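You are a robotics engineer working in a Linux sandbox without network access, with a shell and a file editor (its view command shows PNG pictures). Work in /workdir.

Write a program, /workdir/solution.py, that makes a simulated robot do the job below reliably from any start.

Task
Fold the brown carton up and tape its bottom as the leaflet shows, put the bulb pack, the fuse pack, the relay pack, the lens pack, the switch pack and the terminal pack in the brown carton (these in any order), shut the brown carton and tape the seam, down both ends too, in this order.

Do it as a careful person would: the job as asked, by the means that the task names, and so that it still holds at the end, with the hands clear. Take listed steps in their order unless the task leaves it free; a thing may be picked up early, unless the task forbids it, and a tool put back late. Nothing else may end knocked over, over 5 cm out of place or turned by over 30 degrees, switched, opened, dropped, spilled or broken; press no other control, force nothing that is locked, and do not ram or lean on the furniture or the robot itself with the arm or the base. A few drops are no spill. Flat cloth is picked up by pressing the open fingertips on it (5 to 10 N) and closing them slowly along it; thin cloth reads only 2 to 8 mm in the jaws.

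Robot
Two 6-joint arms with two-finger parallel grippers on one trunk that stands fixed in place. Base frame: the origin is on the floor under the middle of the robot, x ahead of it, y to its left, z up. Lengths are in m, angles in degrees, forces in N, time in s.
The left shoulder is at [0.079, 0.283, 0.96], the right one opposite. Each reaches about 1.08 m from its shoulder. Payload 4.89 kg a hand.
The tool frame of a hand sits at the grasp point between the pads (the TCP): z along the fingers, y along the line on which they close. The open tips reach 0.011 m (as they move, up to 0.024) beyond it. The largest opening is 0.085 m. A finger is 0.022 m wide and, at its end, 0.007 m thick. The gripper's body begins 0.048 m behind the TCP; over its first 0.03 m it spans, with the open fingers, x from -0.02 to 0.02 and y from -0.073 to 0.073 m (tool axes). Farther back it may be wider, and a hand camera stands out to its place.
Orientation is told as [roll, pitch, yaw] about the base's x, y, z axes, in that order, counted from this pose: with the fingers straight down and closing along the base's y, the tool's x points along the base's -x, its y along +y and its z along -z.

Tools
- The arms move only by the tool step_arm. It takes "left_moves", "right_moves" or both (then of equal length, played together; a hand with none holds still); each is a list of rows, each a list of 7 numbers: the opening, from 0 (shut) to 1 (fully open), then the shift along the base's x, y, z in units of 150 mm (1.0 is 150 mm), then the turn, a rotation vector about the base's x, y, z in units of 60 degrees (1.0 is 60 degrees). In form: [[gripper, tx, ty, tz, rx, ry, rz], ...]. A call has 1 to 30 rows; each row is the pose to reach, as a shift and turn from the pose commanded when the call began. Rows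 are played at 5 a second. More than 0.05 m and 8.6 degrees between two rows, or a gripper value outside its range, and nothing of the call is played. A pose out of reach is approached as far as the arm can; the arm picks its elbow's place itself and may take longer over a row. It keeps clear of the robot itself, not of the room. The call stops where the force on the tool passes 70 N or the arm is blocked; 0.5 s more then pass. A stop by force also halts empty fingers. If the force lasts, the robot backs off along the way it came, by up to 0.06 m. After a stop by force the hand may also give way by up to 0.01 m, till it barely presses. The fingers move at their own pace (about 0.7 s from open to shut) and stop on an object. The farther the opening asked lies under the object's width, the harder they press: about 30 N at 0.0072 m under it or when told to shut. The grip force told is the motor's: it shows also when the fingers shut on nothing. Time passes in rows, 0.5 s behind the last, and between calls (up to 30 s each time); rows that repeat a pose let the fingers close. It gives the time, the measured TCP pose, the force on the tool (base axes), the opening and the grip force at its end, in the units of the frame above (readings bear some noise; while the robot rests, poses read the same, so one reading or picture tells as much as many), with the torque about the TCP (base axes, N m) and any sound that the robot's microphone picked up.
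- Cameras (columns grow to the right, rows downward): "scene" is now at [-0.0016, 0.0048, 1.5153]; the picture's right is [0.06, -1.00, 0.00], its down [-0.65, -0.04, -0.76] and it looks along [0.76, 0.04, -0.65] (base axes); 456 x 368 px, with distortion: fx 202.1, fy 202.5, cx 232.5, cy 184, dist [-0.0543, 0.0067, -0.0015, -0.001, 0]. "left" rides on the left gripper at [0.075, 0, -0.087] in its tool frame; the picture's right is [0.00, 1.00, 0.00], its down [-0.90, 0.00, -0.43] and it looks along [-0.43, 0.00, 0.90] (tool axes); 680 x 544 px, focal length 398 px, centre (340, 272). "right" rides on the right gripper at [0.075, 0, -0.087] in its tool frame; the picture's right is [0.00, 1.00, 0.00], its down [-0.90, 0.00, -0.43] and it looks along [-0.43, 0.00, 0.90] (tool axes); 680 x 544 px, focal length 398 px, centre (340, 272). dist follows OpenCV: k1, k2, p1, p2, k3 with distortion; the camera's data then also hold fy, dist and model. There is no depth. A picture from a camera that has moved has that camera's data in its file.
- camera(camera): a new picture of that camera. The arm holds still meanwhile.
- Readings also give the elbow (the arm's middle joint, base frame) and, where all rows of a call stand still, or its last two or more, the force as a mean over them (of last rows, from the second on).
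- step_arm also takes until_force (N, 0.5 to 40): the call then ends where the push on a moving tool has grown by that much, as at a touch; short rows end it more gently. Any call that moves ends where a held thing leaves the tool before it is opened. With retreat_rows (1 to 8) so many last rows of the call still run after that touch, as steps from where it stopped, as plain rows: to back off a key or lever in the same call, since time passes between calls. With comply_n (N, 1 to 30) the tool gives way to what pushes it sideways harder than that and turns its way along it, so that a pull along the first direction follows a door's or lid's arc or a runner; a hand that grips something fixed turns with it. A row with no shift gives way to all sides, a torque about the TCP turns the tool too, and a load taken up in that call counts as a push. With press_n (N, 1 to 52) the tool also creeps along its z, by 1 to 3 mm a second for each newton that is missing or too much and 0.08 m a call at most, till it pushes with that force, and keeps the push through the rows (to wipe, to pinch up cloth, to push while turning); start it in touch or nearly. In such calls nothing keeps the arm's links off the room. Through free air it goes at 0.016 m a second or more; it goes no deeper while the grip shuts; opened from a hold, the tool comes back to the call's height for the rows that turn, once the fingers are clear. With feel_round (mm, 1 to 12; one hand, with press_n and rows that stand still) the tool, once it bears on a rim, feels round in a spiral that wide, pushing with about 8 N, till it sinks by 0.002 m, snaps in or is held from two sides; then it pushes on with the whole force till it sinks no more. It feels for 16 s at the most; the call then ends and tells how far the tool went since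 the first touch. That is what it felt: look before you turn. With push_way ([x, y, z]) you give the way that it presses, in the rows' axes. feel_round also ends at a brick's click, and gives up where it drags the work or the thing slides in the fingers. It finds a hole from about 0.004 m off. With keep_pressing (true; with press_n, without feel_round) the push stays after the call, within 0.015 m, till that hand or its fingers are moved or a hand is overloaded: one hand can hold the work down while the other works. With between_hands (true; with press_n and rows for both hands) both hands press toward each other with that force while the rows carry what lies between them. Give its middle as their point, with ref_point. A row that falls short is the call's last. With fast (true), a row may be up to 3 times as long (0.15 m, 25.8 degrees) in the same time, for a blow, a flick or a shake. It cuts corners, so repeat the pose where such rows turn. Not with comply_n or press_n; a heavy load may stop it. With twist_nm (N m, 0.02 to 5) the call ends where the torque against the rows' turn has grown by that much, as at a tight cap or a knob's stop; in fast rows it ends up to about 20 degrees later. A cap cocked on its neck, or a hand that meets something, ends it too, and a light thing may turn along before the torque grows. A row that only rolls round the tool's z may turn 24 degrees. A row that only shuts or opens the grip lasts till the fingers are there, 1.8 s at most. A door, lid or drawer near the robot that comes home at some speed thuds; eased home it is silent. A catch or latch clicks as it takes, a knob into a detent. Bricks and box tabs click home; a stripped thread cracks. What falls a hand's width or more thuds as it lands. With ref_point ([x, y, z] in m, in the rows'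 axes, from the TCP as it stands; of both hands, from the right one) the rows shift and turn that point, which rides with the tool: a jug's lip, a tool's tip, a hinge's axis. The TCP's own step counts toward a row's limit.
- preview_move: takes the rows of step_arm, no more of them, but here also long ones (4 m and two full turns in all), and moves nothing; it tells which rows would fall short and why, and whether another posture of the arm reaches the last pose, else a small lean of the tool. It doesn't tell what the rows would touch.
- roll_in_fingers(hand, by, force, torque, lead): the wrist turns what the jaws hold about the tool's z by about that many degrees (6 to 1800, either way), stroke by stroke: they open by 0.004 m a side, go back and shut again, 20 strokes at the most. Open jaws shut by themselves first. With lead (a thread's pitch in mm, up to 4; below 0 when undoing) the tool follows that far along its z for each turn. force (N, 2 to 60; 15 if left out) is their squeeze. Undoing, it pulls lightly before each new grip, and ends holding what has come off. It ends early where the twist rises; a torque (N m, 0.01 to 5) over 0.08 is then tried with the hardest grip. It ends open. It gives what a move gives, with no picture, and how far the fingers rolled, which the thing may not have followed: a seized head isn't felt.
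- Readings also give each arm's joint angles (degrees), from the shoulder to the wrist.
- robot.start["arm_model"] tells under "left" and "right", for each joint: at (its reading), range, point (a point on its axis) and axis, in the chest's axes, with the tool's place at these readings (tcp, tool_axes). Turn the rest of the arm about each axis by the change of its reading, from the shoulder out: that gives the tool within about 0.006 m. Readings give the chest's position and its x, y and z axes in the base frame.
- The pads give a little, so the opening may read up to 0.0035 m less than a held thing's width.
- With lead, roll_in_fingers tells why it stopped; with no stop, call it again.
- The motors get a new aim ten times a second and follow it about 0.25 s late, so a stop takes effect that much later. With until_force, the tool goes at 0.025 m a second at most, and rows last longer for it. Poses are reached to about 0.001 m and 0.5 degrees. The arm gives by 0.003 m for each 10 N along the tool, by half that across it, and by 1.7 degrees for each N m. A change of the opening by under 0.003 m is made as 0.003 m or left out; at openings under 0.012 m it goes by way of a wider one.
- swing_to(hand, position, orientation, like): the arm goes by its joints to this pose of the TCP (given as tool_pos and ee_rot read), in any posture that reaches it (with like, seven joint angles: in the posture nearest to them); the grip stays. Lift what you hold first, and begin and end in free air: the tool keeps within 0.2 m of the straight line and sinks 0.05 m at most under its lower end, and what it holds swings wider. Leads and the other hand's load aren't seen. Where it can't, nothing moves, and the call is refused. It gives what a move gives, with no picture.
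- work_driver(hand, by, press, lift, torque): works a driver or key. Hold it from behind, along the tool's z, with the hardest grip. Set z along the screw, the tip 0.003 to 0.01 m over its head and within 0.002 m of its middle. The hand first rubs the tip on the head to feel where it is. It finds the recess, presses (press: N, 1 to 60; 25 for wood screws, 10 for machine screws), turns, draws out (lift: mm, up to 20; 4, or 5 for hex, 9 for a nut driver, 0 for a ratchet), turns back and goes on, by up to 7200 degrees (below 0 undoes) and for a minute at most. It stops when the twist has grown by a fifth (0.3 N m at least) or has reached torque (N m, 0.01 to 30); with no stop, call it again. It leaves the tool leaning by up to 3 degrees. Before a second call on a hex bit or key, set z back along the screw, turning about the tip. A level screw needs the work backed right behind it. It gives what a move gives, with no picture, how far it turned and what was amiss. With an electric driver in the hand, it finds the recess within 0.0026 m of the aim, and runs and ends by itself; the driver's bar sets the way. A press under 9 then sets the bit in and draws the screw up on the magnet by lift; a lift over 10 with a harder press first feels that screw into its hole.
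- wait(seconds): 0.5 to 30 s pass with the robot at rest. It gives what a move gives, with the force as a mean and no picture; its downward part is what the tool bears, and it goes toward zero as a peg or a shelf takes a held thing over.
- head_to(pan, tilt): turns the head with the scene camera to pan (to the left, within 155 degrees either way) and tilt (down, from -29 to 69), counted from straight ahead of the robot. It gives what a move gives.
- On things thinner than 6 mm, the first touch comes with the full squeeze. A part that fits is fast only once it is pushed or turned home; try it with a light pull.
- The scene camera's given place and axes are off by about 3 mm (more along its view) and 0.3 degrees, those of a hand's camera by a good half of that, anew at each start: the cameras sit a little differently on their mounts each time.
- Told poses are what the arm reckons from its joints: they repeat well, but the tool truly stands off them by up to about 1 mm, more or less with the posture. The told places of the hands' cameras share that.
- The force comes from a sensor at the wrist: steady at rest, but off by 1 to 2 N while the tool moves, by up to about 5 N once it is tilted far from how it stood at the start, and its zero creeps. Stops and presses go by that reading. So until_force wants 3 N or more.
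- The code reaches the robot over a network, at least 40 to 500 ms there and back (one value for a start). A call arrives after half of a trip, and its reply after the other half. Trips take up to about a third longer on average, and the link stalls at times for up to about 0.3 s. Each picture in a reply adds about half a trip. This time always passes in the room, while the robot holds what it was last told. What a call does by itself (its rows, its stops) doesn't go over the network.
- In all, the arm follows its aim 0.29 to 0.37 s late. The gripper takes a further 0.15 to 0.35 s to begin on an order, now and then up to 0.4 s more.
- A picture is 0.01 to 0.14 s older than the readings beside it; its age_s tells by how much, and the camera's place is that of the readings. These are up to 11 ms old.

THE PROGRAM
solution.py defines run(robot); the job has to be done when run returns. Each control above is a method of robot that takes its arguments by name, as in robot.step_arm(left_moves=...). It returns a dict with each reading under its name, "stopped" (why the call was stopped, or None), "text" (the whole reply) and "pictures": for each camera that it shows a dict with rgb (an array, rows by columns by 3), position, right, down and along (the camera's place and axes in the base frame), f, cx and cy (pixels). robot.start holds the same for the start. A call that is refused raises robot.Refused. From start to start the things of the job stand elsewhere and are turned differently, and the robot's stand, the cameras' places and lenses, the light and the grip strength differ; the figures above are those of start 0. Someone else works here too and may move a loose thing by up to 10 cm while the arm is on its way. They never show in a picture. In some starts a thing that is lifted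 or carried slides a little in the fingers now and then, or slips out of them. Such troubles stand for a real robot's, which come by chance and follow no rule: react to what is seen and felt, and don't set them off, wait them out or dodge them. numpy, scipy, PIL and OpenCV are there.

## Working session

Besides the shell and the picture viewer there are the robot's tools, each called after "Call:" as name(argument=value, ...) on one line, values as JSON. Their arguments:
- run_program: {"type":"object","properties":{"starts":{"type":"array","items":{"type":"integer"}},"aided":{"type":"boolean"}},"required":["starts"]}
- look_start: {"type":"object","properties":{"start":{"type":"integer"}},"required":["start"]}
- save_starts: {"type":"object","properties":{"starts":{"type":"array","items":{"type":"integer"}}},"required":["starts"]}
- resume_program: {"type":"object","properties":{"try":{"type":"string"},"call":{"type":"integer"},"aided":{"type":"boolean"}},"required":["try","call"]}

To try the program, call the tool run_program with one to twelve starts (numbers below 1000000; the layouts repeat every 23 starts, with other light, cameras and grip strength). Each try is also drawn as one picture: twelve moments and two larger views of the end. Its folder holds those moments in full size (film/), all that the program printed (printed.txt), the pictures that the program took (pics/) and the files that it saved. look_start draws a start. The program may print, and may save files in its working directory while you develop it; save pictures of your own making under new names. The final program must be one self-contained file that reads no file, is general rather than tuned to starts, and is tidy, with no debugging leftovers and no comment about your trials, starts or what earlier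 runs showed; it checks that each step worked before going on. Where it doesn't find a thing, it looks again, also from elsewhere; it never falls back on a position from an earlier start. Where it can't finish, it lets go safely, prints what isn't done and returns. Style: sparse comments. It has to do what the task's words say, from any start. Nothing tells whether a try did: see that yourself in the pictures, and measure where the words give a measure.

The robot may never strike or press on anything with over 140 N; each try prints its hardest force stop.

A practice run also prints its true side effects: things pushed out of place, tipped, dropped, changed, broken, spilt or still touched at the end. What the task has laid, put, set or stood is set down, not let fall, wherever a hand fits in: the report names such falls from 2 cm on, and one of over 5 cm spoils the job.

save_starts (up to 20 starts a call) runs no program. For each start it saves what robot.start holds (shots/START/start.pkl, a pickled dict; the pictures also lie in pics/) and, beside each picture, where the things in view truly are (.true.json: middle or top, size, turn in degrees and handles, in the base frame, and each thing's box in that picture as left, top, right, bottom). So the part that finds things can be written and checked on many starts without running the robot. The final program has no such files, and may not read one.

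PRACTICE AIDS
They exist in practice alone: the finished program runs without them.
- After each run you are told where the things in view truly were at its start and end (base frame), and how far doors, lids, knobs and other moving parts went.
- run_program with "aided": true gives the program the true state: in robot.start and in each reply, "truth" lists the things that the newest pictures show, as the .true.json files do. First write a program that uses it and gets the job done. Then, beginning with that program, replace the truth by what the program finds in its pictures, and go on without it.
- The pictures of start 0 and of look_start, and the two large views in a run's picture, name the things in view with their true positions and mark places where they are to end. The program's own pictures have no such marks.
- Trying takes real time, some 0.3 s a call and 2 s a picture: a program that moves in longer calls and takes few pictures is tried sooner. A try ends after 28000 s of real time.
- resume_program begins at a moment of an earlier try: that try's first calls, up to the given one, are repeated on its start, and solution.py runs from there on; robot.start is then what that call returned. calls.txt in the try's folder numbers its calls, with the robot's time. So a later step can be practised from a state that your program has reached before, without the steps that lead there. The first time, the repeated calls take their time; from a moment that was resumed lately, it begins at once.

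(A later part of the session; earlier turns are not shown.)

```bash
cd /workdir; cat src/e_job.py
```

```text
# ---------------------------------------------------------------- the job

FLIPS = list(itertools.product((1, -1), repeat=2))
OPENINGS = list(itertools.product((20, 28, 36), (0, 10, 20)))
SQUARINGS = [(lean, bend, left, -right) for bend in (0, 20) for lean in (0, 15) for left, right in FLIPS]
SHORT_FOLDS = [(leans, *flips) for leans in ((20, 20), (10, 10), (0, 0), (20, 0)) for flips in FLIPS]
SIDE_HOLDS = [(50,), (58,), (42,)]
TIPPINGS = list(itertools.product((45, 30, 60, 20), (60, 75, 45, 90), (1, -1)))
SHIFTINGS = list(itertools.product(('right', 'left'), (0, 20, -20), (1, -1)))
SURVEYS = [((0.66, 0.06, 1.22, 5), (0.66, -0.44, 1.22, 5)), ((0.68, 0.25, 1.25, 8), (0.68, -0.62, 1.25, 8)),
           ((0.62, -0.05, 1.15, 18), (0.62, -0.35, 1.15, 18))]
VIEWPOINTS = [(swing, slant) for slant in (36, 44, 52) for swing in (12, 25, 0)]
STEEP_VIEWPOINTS = [(swing, slant) for slant in (8, 18, 27) for swing in (12, 0)] + VIEWPOINTS
END_VIEWPOINTS = [(swing, slant) for slant in (46, 38) for swing in (75, 65, 85)]
SLOTS = [(-1, 1), (-1, -1), (1, 1), (1, -1), (0, 1), (0, -1)]
STOWING_GRIPS = [(1, lean) for lean in (6, -20, 0, 12, -14, -26)]
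RELAY_GRIPS = [(across, lean) for lean in (0, 15, 30, -15, 42) for across in (1, 0)]
GUN_LEAN, GUN_SAG = 35, 6
OVERSHEAR = 138


def footprint(boxes):
    points, _ = edge_points(boxes, 0.02)
    return np.column_stack([points, np.zeros(len(points))])


def walls(carton):
    return carton.boxes()[::2] if carton.stance in ('inverted', 'upright') else carton.boxes()


def gun_balls(hold):
    return placed(GUN_BALLS, hold.roller - hold.R @ ROLLER, hold.R)


def moved(a, b):
    return math.hypot(a.x - b.x, a.y - b.y) + abs(wrap(a.yaw - b.yaw, 180)) * 0.002


class Job(Arms):
    def __init__(self, robot):
        super().__init__(robot)
        self.white = {}
        self.edge = self.end = self.tray = self.carton = self.gun = self.hold = None
        self.packs, self.packed = {}, {}

    # -------------------------------------------------------- what stands where

    def table(self):
        return Box(vec(self.edge + 0.4, -0.4, TABLE - 0.04), np.eye(3), vec(0.4, 1.0, 0.04))

    def things(self, but=None):
        """What stands on the table, apart from the carton and the pack named."""
        boxes = [Box(vec(self.edge + 0.62, -0.4, TABLE), np.eye(3), vec(0.2, 1.0, 0.2))]
        boxes += self.gun.boxes() if self.gun and not self.hold else []
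        if self.packs or self.packed:
            return boxes + [self.tray] + [pack.boxes()[0] for name, pack in {**self.packs, **self.packed}.items() if name != but]
        return boxes + [self.tray, self.tray._replace(half=self.tray.half + (-0.02, -0.02, 0.03))]

    def scenery(self, but=None):
        return [self.table()] + self.things(but)

    def on_table(self):
        return (MAP[..., 0] > self.edge + 0.004) & (MAP[..., 0] < self.edge + 0.45) & (MAP[..., 1] < self.end - 0.004)

    def travel(self, h, goal):
        boxes = self.scenery() + self.carton.boxes() if self.carton else [Box(vec(1.0, 0, 0.7), np.eye(3), vec(0.5, 1.5, 0.12))]
        self.move(h, *self.route(h, goal, boxes))

    def park(self, h):
        self.travel(h, REST[h]._replace(g=self.aim[h].g))

    def arrive(self, ways):
        """Takes the hands to the first poses of their ways; one that is in the other's way makes room first."""
        goals = {h: way[0] for h, way in ways.items()}
        for h, goal in goals.items():
            there = arm_balls(h, joints(h, goal), goal, self.load[h])
            if apart(there, self.balls(OTHER[h])) < 0.03 and math.dist(self.aim[h].p, goal.p) > 0.03:
                self.park(OTHER[h])
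            self.travel(h, goal)

    def views(self, *hands):
        views = self.look(*hands)
        for h, view in zip(hands, views):
            if h not in self.white:
                self.white[h] = table_white(view)
            view.balance(self.white[h])
        return views

    def overview(self, poses):
        self.arrive({h: [Pose(vec(x, y, z), leaning(0, lean), 1)] for h, (x, y, z, lean) in zip(SIDE, poses)})
        return self.views(LEFT, RIGHT)

    def survey(self):
        views, carton = [], None
        for poses in SURVEYS:
            views += self.overview(poses)
            self.edge, self.end = find_table(views) or (None, None)
            if self.edge:
                self.tray = self.tray or find_tray(views, self.on_table())
                self.gun = self.gun or find_gun(views, self.on_table())
                carton = carton or find_flat_carton(views, self.on_table(), self.edge)
            if self.tray and self.gun and carton:
                self.carton = carton
                return
        raise Failed('the carton, the tray or the tape gun was not found')

    def view_of(self, target, viewpoints, distance):
        """Pictures of a place, from viewpoints that the hands have room to take."""
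        boxes = self.scenery() + self.carton.boxes()
        resting = {h: [self.aim[h]] for h in SIDE if h not in viewpoints}

        def rate(ways, least):
            room = margin(ways, boxes, least=least)
            return min(room, margin({**ways, **resting}, [], least=least)) if resting else room

        options = itertools.product(*([(h, [viewing(h, target, *o, distance)]) for o in viewpoints[h]] for h in viewpoints))
        self.arrive(choose(map(dict, options), rate, 0.025))
        return self.views(*viewpoints)

    def see_carton(self, free=(), viewpoints=dict.fromkeys(SIDE, VIEWPOINTS)):
        """Measures the carton's place and the angles named in free; searches round if it has been moved."""
        guess = self.carton
        views = self.view_of(guess.middle + EZ * 0.02, viewpoints, 0.42)
        found = fit_carton(views, guess, self.edge, 0.02, free)
        if found[1] < 0.65:
            ring = [replace(guess, x=guess.x + r * cos(a), y=guess.y + r * sin(a), yaw=guess.yaw + d)
                    for r, step in ((0.0, 360), (0.045, 60), (0.09, 30)) for a in range(0, 360, step) for d in (-14, 14)]
            rough = max((fit(views, g, dict(x=0.03, y=0.03, yaw=16), 2, edge=self.edge, spacing=0.03) for g in ring), key=lambda f: f[1])
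            found = max(found, fit_carton(views, rough[0], self.edge, 0.015, free), key=lambda f: f[1])
        if found[1] < 0.55:
            raise Failed('the carton was not found')
        self.carton = found[0]
        return views

    def stays(self, hands):
        return outline_fit(self.views(*hands), self.carton, self.edge) > 0.3

    def prepare(self, build, options, work=walls, boxes=None):
        """Chooses a plan, hovers at its start and makes sure that the carton is still where the plan has it."""
        for _ in range(3):
            carton = self.carton
            option = choose(options, lambda o, least: margin(flattened(build(carton, *o)), boxes or self.scenery(),
                                                             work(carton), self.load, least))
            plan = build(carton, *option)
            self.arrive(plan['hover'])
            if self.stays(plan['hover']):
                return plan
            self.see_carton()
            if moved(carton, self.carton) < 0.008:
                self.arrive(plan['hover'])
                return build(self.carton, *option)
        raise Failed('the carton does not stay in place')

    def pinch(self, *hands):
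        self.grip(**dict.fromkeys(hands, 0.0))
        self.check_pinch(*hands)

    def check_pinch(self, *hands):
        if not all(0.001 < self.width(h) < 0.009 for h in hands):
            raise Failed('a flap is not in the fingers')

    # -------------------------------------------------------- folding

    def spots(self, carton, yaws, insets, clear):
        """Places for the carton, as far to the left as the other things allow."""
        things = self.things()
        for inset, yaw in itertools.product(insets, yaws):
            places = (replace(carton, x=self.edge + inset, y=y, yaw=yaw) for y in np.arange(-0.14, -0.5, -0.01))
            yield from itertools.islice((spot for spot in places if gap(footprint(walls(spot)), things) > clear), 1)

    def work_spot(self, stance, clears):
        """Where both arms have room to square, shut and tape the carton."""
        hold = gun_hold(GUN_LEAN + GUN_SAG)

        def rate(spot, least):
            tasks = [(lambda *o: short_flaps_plan(spot, 125, *o), SHORT_FOLDS, None),
                     (lambda *o: taping_plan(spot, hold, *o), SIDE_HOLDS, None)]
            if stance == 'inverted':
                tasks.append((lambda *o: squaring_plan(sheared(spot), spot, OVERSHEAR, *o), SQUARINGS, None))
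            room = 1.0
            for build, options, load in tasks:
                room = min(room, best(options, lambda o, low: margin(flattened(build(*o)), [self.table()], (), load, low), need=least)[1])
                if room <= least:
                    break
            return room

        blank = Carton(0, 0, 0, stance)
        return choose((spot for clear in clears for spot in self.spots(blank, (-48, -54, -42), (0.105, 0.09, 0.078), clear)), rate)

    def draw_carton_near(self):
        """Slides the flat carton to where both hands reach it, if it does not lie there."""
        flat, things = self.carton, self.things()

        def rate(place, least):
            if gap(footprint(blended(flat, place, 0.5).boxes()), things) < 0:
                return -1.0
            return best(OPENINGS, lambda o, low: margin(flattened(opening_plan(place, *o)), things, [self.table()], least=low), 0.008, least)[1]

        if rate(flat, -1.0) < 0.004:
            goal = choose(self.spots(flat, (np.clip(flat.yaw, -100, -75), -90, -80), (0.12, 0.14, 0.1), 0.025), rate, 0.008)
            plan = self.prepare(lambda carton: dragging_plan(carton, goal), [()])
            self.do(plan['near'])
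            self.do(plan['drag'], step=0.005)
            self.do(plan['leave'])
            self.carton = goal
            self.see_carton()

    def stand_carton(self):
        self.draw_carton_near()
        self.spot = self.work_spot('inverted', (0.03, 0.018))
        plan = self.prepare(opening_plan, OPENINGS, work=lambda flat: [self.table()], boxes=self.things())
        self.do(plan['near'], step=0.02)
        self.do(plan['pin'], step=0.004)
        self.do(plan['scoop'], step=0.003)
        self.do(plan['reach'], step=0.004, angle=3)
        self.pinch(RIGHT)
        self.do(plan['open'], step=0.02)
        self.do(plan['leave'])
        self.check_pinch(RIGHT)
        self.park(LEFT)
        standing = sheared(self.spot)
        plan = standing_plan(self.aim[RIGHT], standing)
        self.do(plan['swing'], step=0.02, angle=5)
        self.check_pinch(RIGHT)
        self.do(plan['stand'], step=0.005)
        self.grip(right=0.3)
        self.do(plan['leave'])
        self.carton = standing
        self.see_carton(('corner',))

    def square_carton(self):
        for _ in range(3):
            plan = self.prepare(lambda carton, *o: squaring_plan(carton, self.spot, OVERSHEAR, *o), SQUARINGS)
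            self.do(plan['reach'], step=0.015, guard=12)
            self.pinch(LEFT, RIGHT)
            self.do(plan['shear'], step=0.02)
            self.do(plan['square'], step=0.02)
            self.grip(left=0.6, right=0.6)
            self.do(plan['leave'])
            self.carton = self.spot
            self.see_carton(('corner', *FLAPS))
            if abs(self.carton.corner - 90) < 6:
                self.carton = replace(self.carton, corner=90)
                return
        raise Failed('the carton does not stay square')

    def fold_short_flaps(self):
        for enough in (57, 50, 45):
            plan = self.prepare(lambda carton, *o: short_flaps_plan(carton, 125, *o), SHORT_FOLDS)
            self.do(plan['fold'], step=0.02, guard=20)
            self.do(plan['leave'])
            self.carton = replace(self.carton, near=62, far=62)
            self.see_carton(tuple(FLAPS))
            if min(self.carton.near, self.carton.far) > enough:
                return
        raise Failed('the short flaps do not stay down')

    def fold_long_flaps(self):
        """Ends with the left hand holding both flaps shut."""
        plan = self.prepare(long_flaps_plan, [()])
        self.do(plan['reach'], step=0.02)
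        self.pinch(LEFT)
        self.do(plan['press'], step=0.02, guard=25)
        self.do(plan['lay'], guard=25)
        self.do(plan['cross'])
        self.do(plan['shut right'], step=0.02, guard=25)
        self.do(plan['ease'])
        self.grip(left=0.25)
        self.do(plan['change'])
        self.do(plan['shut left'], step=0.015)
        self.do(plan['leave'])
        self.carton = replace(self.carton, near=90, far=90, left=90, right=90)
        self.see_carton(viewpoints={RIGHT: VIEWPOINTS})

    # -------------------------------------------------------- taping

    def see_gun(self):
        for distance in (0.36, 0.5):
            views = self.view_of(self.gun.middle + heading(self.gun.yaw) * 0.04, {RIGHT: STEEP_VIEWPOINTS}, distance)
            gun, quality = fit_gun(views, self.gun, 0.008)
            gun = gun if quality > 0.8 else find_gun(views, self.on_table())
            print('   gun', fmt(gun), quality)
            if gun:
                self.gun = gun
                return
        raise Failed('the tape gun was not found')

    def take_gun(self):
        for _ in range(3):
            self.see_gun()
            grasp = Pose(self.gun.middle + heading(self.gun.yaw) * 0.045 + EZ * 0.004, leaning(self.gun.yaw, GUN_LEAN), 0.6)
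            self.travel(RIGHT, backed(grasp, 0.12))
            quality = fit_gun(self.views(RIGHT), self.gun, 0.003)[1]
            print('   gun', quality)
            if quality > 0.6:
                break
        else:
            raise Failed('the tape gun does not stay in place')
        self.move(RIGHT, grasp, step=0.02, guard=12)
        self.grip(right=0.0)
        self.check_gun()
        self.hold = gun_hold(GUN_LEAN + GUN_SAG)
        self.load[RIGHT] = gun_balls(self.hold)
        self.move(RIGHT, up(grasp, 0.01, 0), step=0.005)
        self.move(RIGHT, up(grasp, 0.09, 0), step=0.02)
        self.check_gun()

    def check_gun(self):
        if not 0.015 < self.width(RIGHT) < 0.03:
            raise Failed('the tape gun is not in the hand')

    def put_gun_back(self):
        R = turn(EZ, self.gun.yaw) @ self.hold.R.T
        rest = Pose(self.gun.middle + turn(EZ, self.gun.yaw) @ ROLLER - R @ self.hold.roller, R, 0)
        self.travel(RIGHT, up(rest, 0.08))
        self.move(RIGHT, up(rest, 0.02), step=0.02)
        self.move(RIGHT, rest, step=0.004)
        self.grip(right=0.6)
        self.hold = self.load[RIGHT] = None
        self.move(RIGHT, backed(rest, 0.11, 0.6))

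    def bear(self, h, stage, way, force, free, extra):
        """Finds the extra press in a stage that makes a hand push along way with about that force."""
        for _ in range(8):
            self.do(stage(extra), step=0.003)
            missing = force + (self.resting_force(h) - free) @ way
            if abs(missing) < 0.15 * force:
                print('   bear %.4f %.1f' % (extra, force - missing))
                return extra
            extra += float(np.clip(missing / 1200, -0.004, 0.004))
        raise Failed('the carton is not felt where it should be')

    def resting_force(self, h):
        self.wait()
        return self.force(h)

    def tape_seam(self):
        carton = self.carton
        lean, = choose(SIDE_HOLDS, lambda o, least: margin(flattened(taping_plan(carton, self.hold, *o)), [self.table()], least=least))

        def plan(**press):
            return taping_plan(carton, self.hold, lean, **press)

        empty, = self.views(LEFT)
        self.travel(RIGHT, plan()['show'][RIGHT][0])
        hold = find_roller(*self.views(LEFT), empty, self.pose(RIGHT), self.hold)
        print('   hold', hold and '%.4f %.1f' % (np.linalg.norm(hold.roller), np.degrees(np.arccos(-hold.R[0, 0]))))
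        if not hold:
            raise Failed('the roller of the tape gun was not seen')
        self.hold, self.load[RIGHT] = hold, gun_balls(hold)
        hanging = self.force(RIGHT)
        self.do(plan()['behind'], step=0.02)
        far = self.bear(RIGHT, lambda x: plan(far=x)['far wall'], -carton.e, 5, self.resting_force(RIGHT), -0.003)
        self.do(plan(far=far)['rise'], step=0.005)
        lid = self.bear(RIGHT, lambda x: plan(lid=x)['lid'], -EZ, 8, hanging, 0.0)
        self.do(plan(lid=lid)['first third'], step=0.005)
        self.do(plan()['change'])
        self.bear(LEFT, lambda x: plan(beside=x)['beside'], -EZ, 16, self.resting_force(LEFT), 0.003)
        self.do(plan(lid=lid)['seam'], step=0.006)
        self.do(plan(lid=lid)['corner'], step=0.004)
        free = self.resting_force(RIGHT)
        near = self.bear(RIGHT, lambda x: plan(lid=lid, near=x)['near wall'], carton.e, 6.5, free, -0.001)
        self.do(plan(near=near)['sink'], step=0.004)
        print('   sunk', (self.resting_force(RIGHT) - free) @ carton.e, self.force(LEFT))
        self.do(plan()['part'], step=0.008)
        self.do(plan()['leave'])

    def seal(self):
        self.fold_short_flaps()
        self.fold_long_flaps()
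        self.take_gun()
        self.tape_seam()
        self.put_gun_back()
        self.check_tape()

    def check_tape(self):
        views = self.see_carton(viewpoints={LEFT: VIEWPOINTS, RIGHT: END_VIEWPOINTS})
        shares = [tape_share(views, self.carton, k) for k in (-1, 0, 1)]
        print('   tape', shares)
        if min(shares) < 0.7:
            raise Failed('the tape does not lie along the seam and down both ends')

    # -------------------------------------------------------- turning over

    def tip_carton(self):
        carton = self.carton

        def options(h, goal, least):
            def rate(o, low):
                way = tipping_way(carton, goal, h, *o, 0.003)
                return min(margin({h: sum(way.values(), [])}, self.scenery(), least=low),
                           margin({h: way['hover'] + way['near']}, [], carton.boxes()) + 0.005,
                           margin({h: way['leave']}, [], goal.boxes()) + 0.005)
            return best(TIPPINGS, rate, 0.015, least)

        goal = choose(self.spots(tipped(carton), (-88, -80, -96), (0.1, 0.085, 0.12), 0.03),
                      lambda spot, least: min(options(h, spot, least)[1] for h in (RIGHT, LEFT)))
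        ways = {h: options(h, goal, -0.003)[0] for h in SIDE}

        def build(carton, press=0.002):
            return joined(*(tipping_way(carton, goal, h, *ways[h], press) for h in SIDE))

        plan = self.prepare(build, [()], work=lambda carton: [])
        self.do(plan['near'], step=0.02)
        self.wait()
        free, press = self.force(RIGHT) - self.force(LEFT), -0.001
        for _ in range(8):
            plan = build(self.carton, press)
            self.do(plan['squeeze'], step=0.002)
            self.wait()
            squeeze = (self.force(RIGHT) - self.force(LEFT) - free) @ carton.e / 2
            if squeeze > 9:
                break
            press += 0.0015 if squeeze < 5 else 0.001
        else:
            raise Failed('the hands do not meet the carton')
        self.do(plan['carry'], step=0.015, angle=5)
        self.do(plan['set'], step=0.004)
        self.do(plan['leave'], step=0.015)
        self.carton = goal
        self.see_carton()

    def turn_over(self):
        while self.carton.stance != 'upright':
            self.tip_carton()

    def shift_carton(self, goal):
        self.park(LEFT)
        plan = self.prepare(lambda carton, *o: shifting_plan(carton, goal, *o), SHIFTINGS)
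        self.do(plan['reach'], step=0.015, guard=12)
        self.pinch(RIGHT)
        self.do(plan['slide'], step=0.015, angle=5)
        self.grip(right=0.4)
        self.do(plan['leave'])
        self.carton = replace(self.carton, x=goal.x, y=goal.y, yaw=goal.yaw)
        self.see_carton(tuple(FLAPS))

    def open_wide(self):
        self.spot = self.work_spot('upright', (0.05, 0.035, 0.02))
        if moved(self.carton, self.spot) > 0.015:
            self.shift_carton(self.spot)
        for beyond in (82, 88):
            plan = self.prepare(lambda carton, *o: spreading_plan(carton, beyond, *o), [(20, -1), (20, 1), (35, -1), (35, 1)])
            self.do(plan['spread'], step=0.02, guard=20)
            self.do(plan['leave'])
            self.carton = replace(self.carton, left=-36, right=-36)
            self.see_carton(tuple(FLAPS))
            if max(self.carton.left, self.carton.right) < -26:
                return
        raise Failed('the long flaps do not stay apart')

    # -------------------------------------------------------- packing

    def floor_at(self, x, y):
        if over(self.carton.inside, vec(x, y)):
            return TABLE + 1.5 * CARD
        return TABLE + 0.004 * over(self.tray, vec(x, y))

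    def note_pack(self, name, pack):
        self.packs.pop(name, None)
        self.packed.pop(name, None)
        (self.packed if over(self.carton.inside, pack.middle[:2]) else self.packs)[name] = pack

    def seek_packs(self, names, place):
        """Looks for packs round place, and then all over the work area."""
        names = list(names)
        for name in names:
            self.packed.pop(name, None)
        for target, distance, radius in ((place, 0.3, 0.22), (self.carton.middle, 0.36, 0.2), (place, 0.45, 0.4), (self.carton.middle, 0.5, 0.5)):
            h = LEFT if target[1] > self.carton.y + 0.1 else RIGHT
            self.park(OTHER[h])
            view, = self.view_of(target, {h: STEEP_VIEWPOINTS}, distance)
            region = self.on_table() & (np.linalg.norm(MAP - target[:2], axis=2) < radius)
            for name in list(names):
                known = [pack.boxes()[0] for other, pack in {**self.packs, **self.packed}.items() if other not in names]
                pack = find_pack(view, name, region, self.floor_at, self.carton.boxes() + self.gun.boxes() + known)
                print('   #%d seek %s' % (self.robot.n, name), pack and pack_error(self.robot.truth, name, pack))
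                if pack:
                    self.note_pack(name, pack)
                    names.remove(name)
            if not names:
                return
        raise Failed('the %s pack was not found' % names[0])

    def pack_stays(self, name, h):
        """Measures a pack anew from close by; tells whether it is about where it was thought to be."""
        pack = {**self.packs, **self.packed}[name]
        found, quality = fit_pack(*self.views(h), name, pack, (0, 90), self.things(name) + self.carton.boxes())
        print('   #%d %s q%.2f' % (self.robot.n, name, quality), found and pack_error(self.robot.truth, name, found))
        if quality > 0.7:
            self.note_pack(name, replace(found, yaw=pack.yaw + wrap(found.yaw - pack.yaw, 180)))
        return quality > 0.7

    def best_half(self, build, boxes, least):
        """Which way round the hand has more room for a plan, and how much."""
        return best((0, 1), lambda half, low: margin(flattened(build(half)), boxes, least=low), need=least)

    def best_transfer(self, h, name, pack, berth, grips, least=-0.003):
        """The hand, the grip and the hand's half turns at both ends that suit a transfer best, with their room."""
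        boxes = self.scenery(name)[1:] + self.carton.boxes()
        found, top = None, least
        for grip in grips:
            taken, room = self.best_half(lambda half: fetching_plan(h, pack, *grip, half), boxes, top)
            if taken is not None:
                put, left = self.best_half(lambda half: setting_plan(h, berth, *grip, half), boxes, top)
                if put is not None:
                    found, top = (h, grip, taken, put), min(room, left)
            if top > 0.008:
                break
        return found, top

    def berth_for(self, name):
        size, others = self.packs[name].size, [pack.boxes()[0] for pack in self.packed.values()]
        floor = [berth_in(self.carton, size, *slot) for slot in SLOTS]
        tops = [berth_in(self.carton, size, 0, row, box.c[2] + box.half[2]) for row in (1, -1, 0) for box in others
                if over(box, self.carton.at(0, 0.033 * row, 0)[:2], -0.008)]
        for berth in floor + tops:
            if gap(footprint(berth.pack.boxes()), others) > -0.002:
                yield berth

    def relay_places(self, name):
        """Free places for a pack, those first that both hands reach most easily."""
        things = self.things(name) + self.carton.boxes()
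        places = [vec(self.edge + inset, y, TABLE) for inset in np.arange(0.045, 0.3, 0.02) for y in np.arange(self.gun.y, self.end - 0.05, 0.02)]
        for place in sorted(places, key=lambda p: max(math.dist(p, shoulder(LEFT)) - 0.08, math.dist(p, shoulder(RIGHT)))):
            on_tray = over(self.tray, place[:2], -0.045)
            if gap(vec([*place[:2], TABLE + 0.02 + 0.03 * on_tray, 0.0]), things) > (0.037 if on_tray else 0.04):
                for yaw in range(0, 180, 15):
                    yield Berth(Pack(*place[:2], yaw, self.floor_at(*place[:2]), self.packs[name].size), EX, 0, 0.05)

    def next_move(self, name):
        """A transfer into the carton, or else one to a place from where the right hand can go on."""
        pack = self.packs[name]
        for berth in self.berth_for(name):
            for h in (RIGHT, LEFT):
                transfer, _ = self.best_transfer(h, name, pack, berth, STOWING_GRIPS)
                if transfer:
                    return berth, transfer
            boxes = self.scenery(name)[1:] + self.carton.boxes()
            grips = [g for g in STOWING_GRIPS if self.best_half(lambda half: setting_plan(RIGHT, berth, *g, half), boxes, -0.003)[0] is not None]
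            for relay in self.relay_places(name) if grips else ():
                if any(self.best_half(lambda half: fetching_plan(RIGHT, relay.pack, *g, half), boxes, 0.004)[0] is not None for g in grips):
                    for h in SIDE:
                        transfer, _ = self.best_transfer(h, name, pack, relay, RELAY_GRIPS, 0.001)
                        if transfer:
                            return relay, transfer
        raise Failed('no hand can take the %s pack to the carton' % name)

    def take_pack(self, name, h, *grip):
        """Tells whether the hand has lifted the pack."""
        pack = self.packs[name]
        self.park(OTHER[h])
        self.arrive(fetching_plan(h, pack, *grip)['hover'])
        if not self.pack_stays(name, h):
            self.seek_packs([name], pack.middle)
            return False
        if moved(pack, self.packs[name]) > 0.04:
            return False
        pack = self.packs[name]
        plan = fetching_plan(h, pack, *grip)
        self.do(plan['hover'])
        if self.play(plan['reach'], step=0.02, guard=10):
            self.grip(**{h: plan['lift'][h][0].g})
            if self.holds_pack(h, pack.size[grip[0]]):
                self.play(plan['lift'], step=0.015)
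                return True
            self.grip(**{h: plan['reach'][h][0].g})
        self.do(plan['hover'])
        return False

    def holds_pack(self, h, width):
        return -0.005 < self.width(h) - width < 0.004

    def set_pack(self, name, h, berth, *grip):
        """Sets the held pack down and looks where it has got to."""
        pack = self.packs.pop(name)
        self.load[h] = vec([0, 0, 0.02, 0.036])
        plan = setting_plan(h, berth, *grip)
        self.arrive(plan['hover'])
        if self.holds_pack(h, pack.size[grip[0]]):
            self.play(plan['sink'], step=0.02, guard=8)
            short = self.pose(h).p[2] - plan['sink'][h][-1].p[2]
            print('   short %.4f' % short)
            self.grip(**{h: plan['release'][h][0].g})
            self.do(plan['leave'], step=0.02)
        self.load[h] = None
        self.note_pack(name, berth.pack)
        if not self.pack_stays(name, h):
            self.seek_packs([name], berth.pack.middle)

    def move_pack(self, name):
        berth, (h, grip, taken, put) = self.next_move(name)
        print('   ', name, h, grip, taken, put, fmt(berth.pack), berth.roll)
        if self.take_pack(name, h, *grip, taken):
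            self.set_pack(name, h, berth, *grip, put)

    def pack_up(self):
        self.seek_packs(PACK_TINTS, self.tray.c)
        for _ in range(30):
            if not self.packs:
                return
            self.move_pack(min(self.packs, key=lambda name: math.dist(self.packs[name].middle, shoulder(RIGHT))))
        raise Failed('the packs do not get into the carton')

    # -------------------------------------------------------- the whole job

    def work(self):
        for step in (self.survey, self.stand_carton, self.square_carton, self.seal, self.turn_over, self.open_wide, self.pack_up, self.seal):
            step()
        self.park(RIGHT)
        self.park(LEFT)


def sheared(spot):
    """How the carton stands, a little short of its spot, before it is squared."""
    return replace(spot, x=spot.x - 0.015 * spot.e[0], y=spot.y - 0.015 * spot.e[1], corner=30)
```

```bash
cd /workdir; cat src/a_geo.py
```

```text
"""Folds up a carton, tapes its bottom, packs it, shuts it and tapes its top, with two arms."""
import itertools
import math
import re
from collections import namedtuple
from dataclasses import dataclass, replace

import cv2
import numpy as np
from scipy.ndimage import gaussian_filter1d
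from scipy.spatial.transform import Rotation

EX, EY, EZ = np.eye(3)
DOWN = np.diag([-1.0, 1.0, -1.0])
LEFT, RIGHT = 'left', 'right'
SIDE = {LEFT: 1, RIGHT: -1}
OTHER = {LEFT: RIGHT, RIGHT: LEFT}
TABLE = 0.72
LONG, SHORT, WALL, FLAP, CARD = 0.21, 0.15, 0.096, 0.076, 0.0036
PACK = (0.052, 0.042, 0.036)
SPAN = 0.085
CAMERA = np.array([0.075, 0, -0.087])

Pose = namedtuple('Pose', 'p R g')
Box = namedtuple('Box', 'c R half')


class Failed(Exception):
    pass


# ---------------------------------------------------------------- geometry

def vec(*a):
    return np.array(a, float)


def unit(v):
    return v / np.linalg.norm(v)


def sin(deg):
    return math.sin(math.radians(deg))


def cos(deg):
    return math.cos(math.radians(deg))


def cross(a, b):
    return vec(a[1] * b[2] - a[2] * b[1], a[2] * b[0] - a[0] * b[2], a[0] * b[1] - a[1] * b[0])


def wrap(deg, period=360):
    return (deg + period / 2) % period - period / 2


def heading(deg):
    return vec(cos(deg), sin(deg), 0)


def bearing(v):
    return math.degrees(math.atan2(v[1], v[0]))


def turn(axis, deg):
    x, y, z = unit(axis)
    k = np.array([[0, -z, y], [z, 0, -x], [-y, x, 0]])
    return np.eye(3) + sin(deg) * k + (1 - cos(deg)) * k @ k


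def rotvec(R):
    return np.degrees(Rotation.from_matrix(R).as_rotvec())


def axes(x, y):
    return np.column_stack([x, y, cross(x, y)])


def frame(z, y):
    """Tool axes with the fingers along z, closing as nearly along y as that allows."""
    z = unit(z)
    y = unit(y - z * (y @ z))
    return np.column_stack([cross(y, z), y, z])


def leaning(yaw, lean):
    """Tool axes with the fingers swung from straight down toward the heading yaw."""
    return frame(heading(yaw) * sin(lean) - EZ * cos(lean), heading(yaw + 90))


def shifted(pose, by, g=None):
    return Pose(pose.p + by, pose.R, pose.g if g is None else g)


def backed(pose, by, g=None):
    return shifted(pose, -by * pose.R[:, 2], g)


def carried(pose, R, source, target):
    """The pose that moves a held thing's point source to target and turns the thing by R."""
    return Pose(target + R @ (pose.p - source), R @ pose.R, pose.g)


def steps(a, b, most):
    return np.linspace(a, b, max(1, math.ceil(abs(b - a) / most)) + 1)[1:]


def tip_reach(g):
    """How far the fingertips stand beyond the TCP at the opening g."""
    return math.sqrt(0.0568 ** 2 - (g * SPAN / 2 - 0.0054) ** 2) - 0.032


def tips_at(point, R, g):
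    return Pose(point - R[:, 2] * tip_reach(g), R, g)


def touching(point, normal, R, g):
    """The pose that sets the fingertips' nearest corner on the plane through point."""
    half = 0.011 * abs(R[:, 0] @ normal) + (g * SPAN / 2 + 0.007) * abs(R[:, 1] @ normal)
    return tips_at(point + normal * half, R, g)


def gap(balls, boxes):
    """The least distance between balls (rows of x, y, z, radius) and boxes."""
    if not len(boxes) or not len(balls):
        return 1.0
    c, R, half = (np.array(v) for v in zip(*boxes))
    d = np.abs((balls[None, :, :3] - c[:, None]) @ R) - half[:, None]
    d = np.linalg.norm(np.maximum(d, 0), axis=2) + np.minimum(d.max(axis=2), 0)
    return float((d - balls[:, 3]).min())


def over(box, points, beyond=0.0):
    """Whether points (x, y) lie over a level box, or by no more than beyond outside it."""
    return (np.abs((points - box.c[:2]) @ box.R[:2, :2]) < box.half[:2] + beyond).all(axis=-1)


def apart(a, b):
    return float((np.linalg.norm(a[:, None, :3] - b[None, :, :3], axis=2) - a[:, None, 3] - b[None, :, 3]).min())


def placed(balls, p, R):
    return np.column_stack([balls[:, :3] @ R.T + p, balls[:, 3]])


# ---------------------------------------------------------------- the arms

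UPPER, FORE, OFFSET, WRIST, TOOL = 0.425, 0.392, 0.134, 0.1, 0.242
LIMITS = np.array([[-170, 170], [-95, 112], [2, 164], [-66, 273], [-170, 170], [-175, 175]])
BODY = np.array([[0, 0, -0.26, 0.046], [0, 0, -0.21, 0.044], [0, 0, -0.165, 0.042], [0, 0, -0.125, 0.04],
                 [0, 0, -0.1, 0.034], [-0.046, 0, -0.094, 0.016], [-0.046, 0, -0.112, 0.016],
                 [0.08, 0, -0.098, 0.018], [0.058, 0, -0.11, 0.01],
                 [0, 0.052, -0.088, 0.019], [0, -0.052, -0.088, 0.019]])


def shoulder(h):
    return vec(0.06, 0.42 * SIDE[h], 0.96)


def joints(h, pose):
    """The six joint angles for a tool pose with the elbow up, or None out of reach."""
    k, (x, y, z) = SIDE[h], pose.R.T
    d = pose.p - TOOL * z - shoulder(h)
    radius = math.hypot(d[0], d[1])
    if radius < 0.2:
        return None
    head = bearing(d) + k * math.degrees(math.asin(OFFSET / radius))
    ahead, across = heading(head), heading(head + 90)
    link = unit(cross(z, across))
    d = d - WRIST * link
    far, high = d @ ahead, d[2]
    c = (far ** 2 + high ** 2 - UPPER ** 2 - FORE ** 2) / (2 * UPPER * FORE)
    if abs(c) > 1:
        return None
    bend = math.degrees(math.acos(c))
    lift = bearing((high, far)) - bearing((UPPER + FORE * c, FORE * sin(bend)))
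    return vec(-k * head, lift, bend, (lift + bend + bearing((link @ ahead, link[2])) + 76) % 360 - 76,
               bearing((-k * z @ across, z @ cross(across, link))), -k * bearing((-link @ x, link @ y)))


def chain(h, q):
    """Elbow, forearm end, first wrist point, wrist, the arm plane's outer normal and the tool axes."""
    k = SIDE[h]
    ahead, across = heading(-k * q[0]), heading(90 - k * q[0])
    elbow = shoulder(h) + UPPER * (ahead * sin(q[1]) + EZ * cos(q[1]))
    end = elbow + FORE * (ahead * sin(q[1] + q[2]) + EZ * cos(q[1] + q[2]))
    rise = q[3] - q[1] - q[2]
    link = ahead * cos(rise) + EZ * sin(rise)
    z = cross(across, link) * sin(q[4]) - k * across * cos(q[4])
    x = k * cross(z, link) * sin(q[5]) - link * cos(q[5])
    first = end - k * across * OFFSET
    return elbow, end, first, first + WRIST * link, k * across, axes(x, cross(z, x))


def tool_pose(h, q, g):
    *_, wrist, _, R = chain(h, q)
    return Pose(wrist + TOOL * R[:, 2], R, g)


def freedom(q):
    """Room left to the reach and the joint limits, in metres or their like."""
    stretch = math.sqrt(UPPER ** 2 + FORE ** 2 + 2 * UPPER * FORE * cos(q[2]))
    limit = min((q - LIMITS[:, 0]).min(), (LIMITS[:, 1] - q).min(), q[4] - 12, 168 - q[4])
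    return min(UPPER + FORE - stretch, limit * 0.0025)


def hand_balls(pose, fingers=True):
    w = pose.g * SPAN / 2
    tip = tip_reach(pose.g)
    rows = [(0.036 + w * 0.55, -0.066, 0.016), (0.016 + w, tip - 0.06, 0.017)]
    if fingers:
        rows += [(0.006 + w, tip - 0.035, 0.012), (0.002 + w, tip - 0.02, 0.01), (0.001 + w, tip - 0.008, 0.008)]
    pairs = [(0, s * y, z, r) for y, z, r in rows for s in (1, -1)]
    return placed(np.vstack([BODY, pairs]), pose.p, pose.R)


def link_balls(h, q):
    elbow, end, first, wrist, out, _ = chain(h, q)
    rows = [(*(elbow + (end - elbow) * t), 0.046) for t in np.linspace(0.15, 1, 7)]
    rows += [(*(shoulder(h) + (elbow - shoulder(h)) * t - out * 0.138), 0.065) for t in np.linspace(0.4, 1, 5)]
    rows += [(*p, 0.047) for p in (end + out * 0.015, (end + first) / 2, first * 1.2 - wrist * 0.2, (first + wrist) / 2)]
    return np.array(rows + [(*elbow, 0.07)])


# ---------------------------------------------------------------- the things

FLAPS = {'near': ('short', -1), 'far': ('short', 1), 'right': ('long', -1), 'left': ('long', 1)}


@dataclass(frozen=True)
class Carton:
    """The walls' middle, the seam's heading, the corner angle and how far the upper flaps are folded in.

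    The seam runs along e from the near flap to the far one, and f points to the left of it."""
    x: float
    y: float
    yaw: float
    stance: str = 'inverted'
    corner: float = 90.0
    near: float = 0.0
    far: float = 0.0
    right: float = 0.0
    left: float = 0.0

    @property
    def e(self):
        return heading(self.yaw)

    @property
    def f(self):
        return heading(self.yaw + 90)

    @property
    def middle(self):
        height = {'flat': 0, 'inverted': FLAP + WALL / 2, 'side': CARD + SHORT / 2, 'upright': CARD + WALL / 2}
        return vec(self.x, self.y, TABLE + height[self.stance])

    def at(self, e, f, z):
        return self.middle + self.e * e + self.f * f + EZ * z

    def on_lid(self, e, f, z):
        return self.at(e, f, WALL / 2 + CARD + z)

    @property
    def inside(self):
        return Box(self.middle, axes(self.e, self.f), vec(LONG, SHORT, WALL) / 2)

    def crease(self, name):
        """Middle, direction and outward normal of an upper flap's crease."""
        kind, k = FLAPS[name]
        d = heading(self.yaw + self.corner)
        if kind == 'long':
            return self.middle + k * d * SHORT / 2 + EZ * WALL / 2, self.e, k * self.f
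        return self.at(k * LONG / 2, 0, WALL / 2 - 0.004), d, k * cross(d, EZ)

    def flap(self, name, angle=None):
        """The crease's middle and direction, the way up the flap and its outer normal."""
        angle = getattr(self, name) if angle is None else angle
        crease, along, out = self.crease(name)
        return crease, along, EZ * cos(angle) - out * sin(angle), out * cos(angle) + EZ * sin(angle)

    def boxes(self):
        e, f, mid, R = self.e, self.f, self.middle, axes(self.e, self.f)
        if self.stance == 'flat':
            layers = (-0.075, 0.105, 0.124, 0.0018, 0.0018), (0.075, 0.105, 0.124, 0.009, 0.003), (-0.105, 0.075, 0.12, 0.0075, 0.003)
            return [Box(mid + e * s + EZ * z, R, vec(a, b, c)) for s, a, b, z, c in layers]
        if self.stance == 'side':
            return [Box(mid - f * (FLAP - CARD) / 2, R, vec(LONG / 2 + CARD, (WALL + FLAP + CARD) / 2, SHORT / 2 + CARD))]
        out = []
        for name, (kind, _) in FLAPS.items():
            half = (LONG if kind == 'long' else SHORT) / 2
            crease, along, normal = self.crease(name)
            foot = TABLE + 0.004 * (kind == 'short')
            out.append(Box(vec(*crease[:2], (foot + crease[2]) / 2) + normal * CARD / 2, np.column_stack([along, normal, EZ]),
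                           vec(half + 0.002, CARD / 2, (crease[2] - foot) / 2)))
            *_, up, normal = self.flap(name)
            out.append(Box(crease + up * FLAP / 2 + normal * CARD / 2, np.column_stack([along, normal, up]),
                           vec(half - 0.0025, CARD / 2, FLAP / 2)))
        return out


@dataclass(frozen=True)
class Pack:
    x: float
    y: float
    yaw: float
    floor: float
    size: tuple = PACK

    @property
    def middle(self):
        return vec(self.x, self.y, self.floor + self.size[2] / 2)

    def boxes(self):
        return [Box(self.middle, turn(EZ, self.yaw), vec(*self.size) / 2)]


# The tape gun's own axes: x along the handle toward the head, y toward the roll, z along the roll's axis.
ROLL, ROLLER = vec(0.129, 0.027, 0), vec(0.2345, -0.032, 0)
ROLL_RADIUS, ROLLER_RADIUS, TAPE = 0.0535, 0.012, 0.05
GUN_BALLS = np.array([[-0.045, 0, 0, 0.02], [0, 0, 0, 0.02], [0.07, 0.02, 0, 0.03], [0.129, 0.027, 0, 0.059],
                      [0.19, 0, 0, 0.04], [0.2345, -0.032, 0, 0.028]])


@dataclass(frozen=True)
class Gun:
    x: float
    y: float
    yaw: float

    @property
    def middle(self):
        return vec(self.x, self.y, TABLE + 0.029)

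    def boxes(self):
        R = turn(EZ, self.yaw)
        parts = ((0.005, 0, 0.066, 0.011, 0.017), (0.129, 0.027, 0.055, 0.055, 0.029), (0.21, -0.015, 0.04, 0.035, 0.029))
        return [Box(self.middle + R @ vec(x, y, 0), R, vec(*half)) for x, y, *half in parts]


class Handle(Gun):
    def boxes(self):
        return super().boxes()[:1]
```

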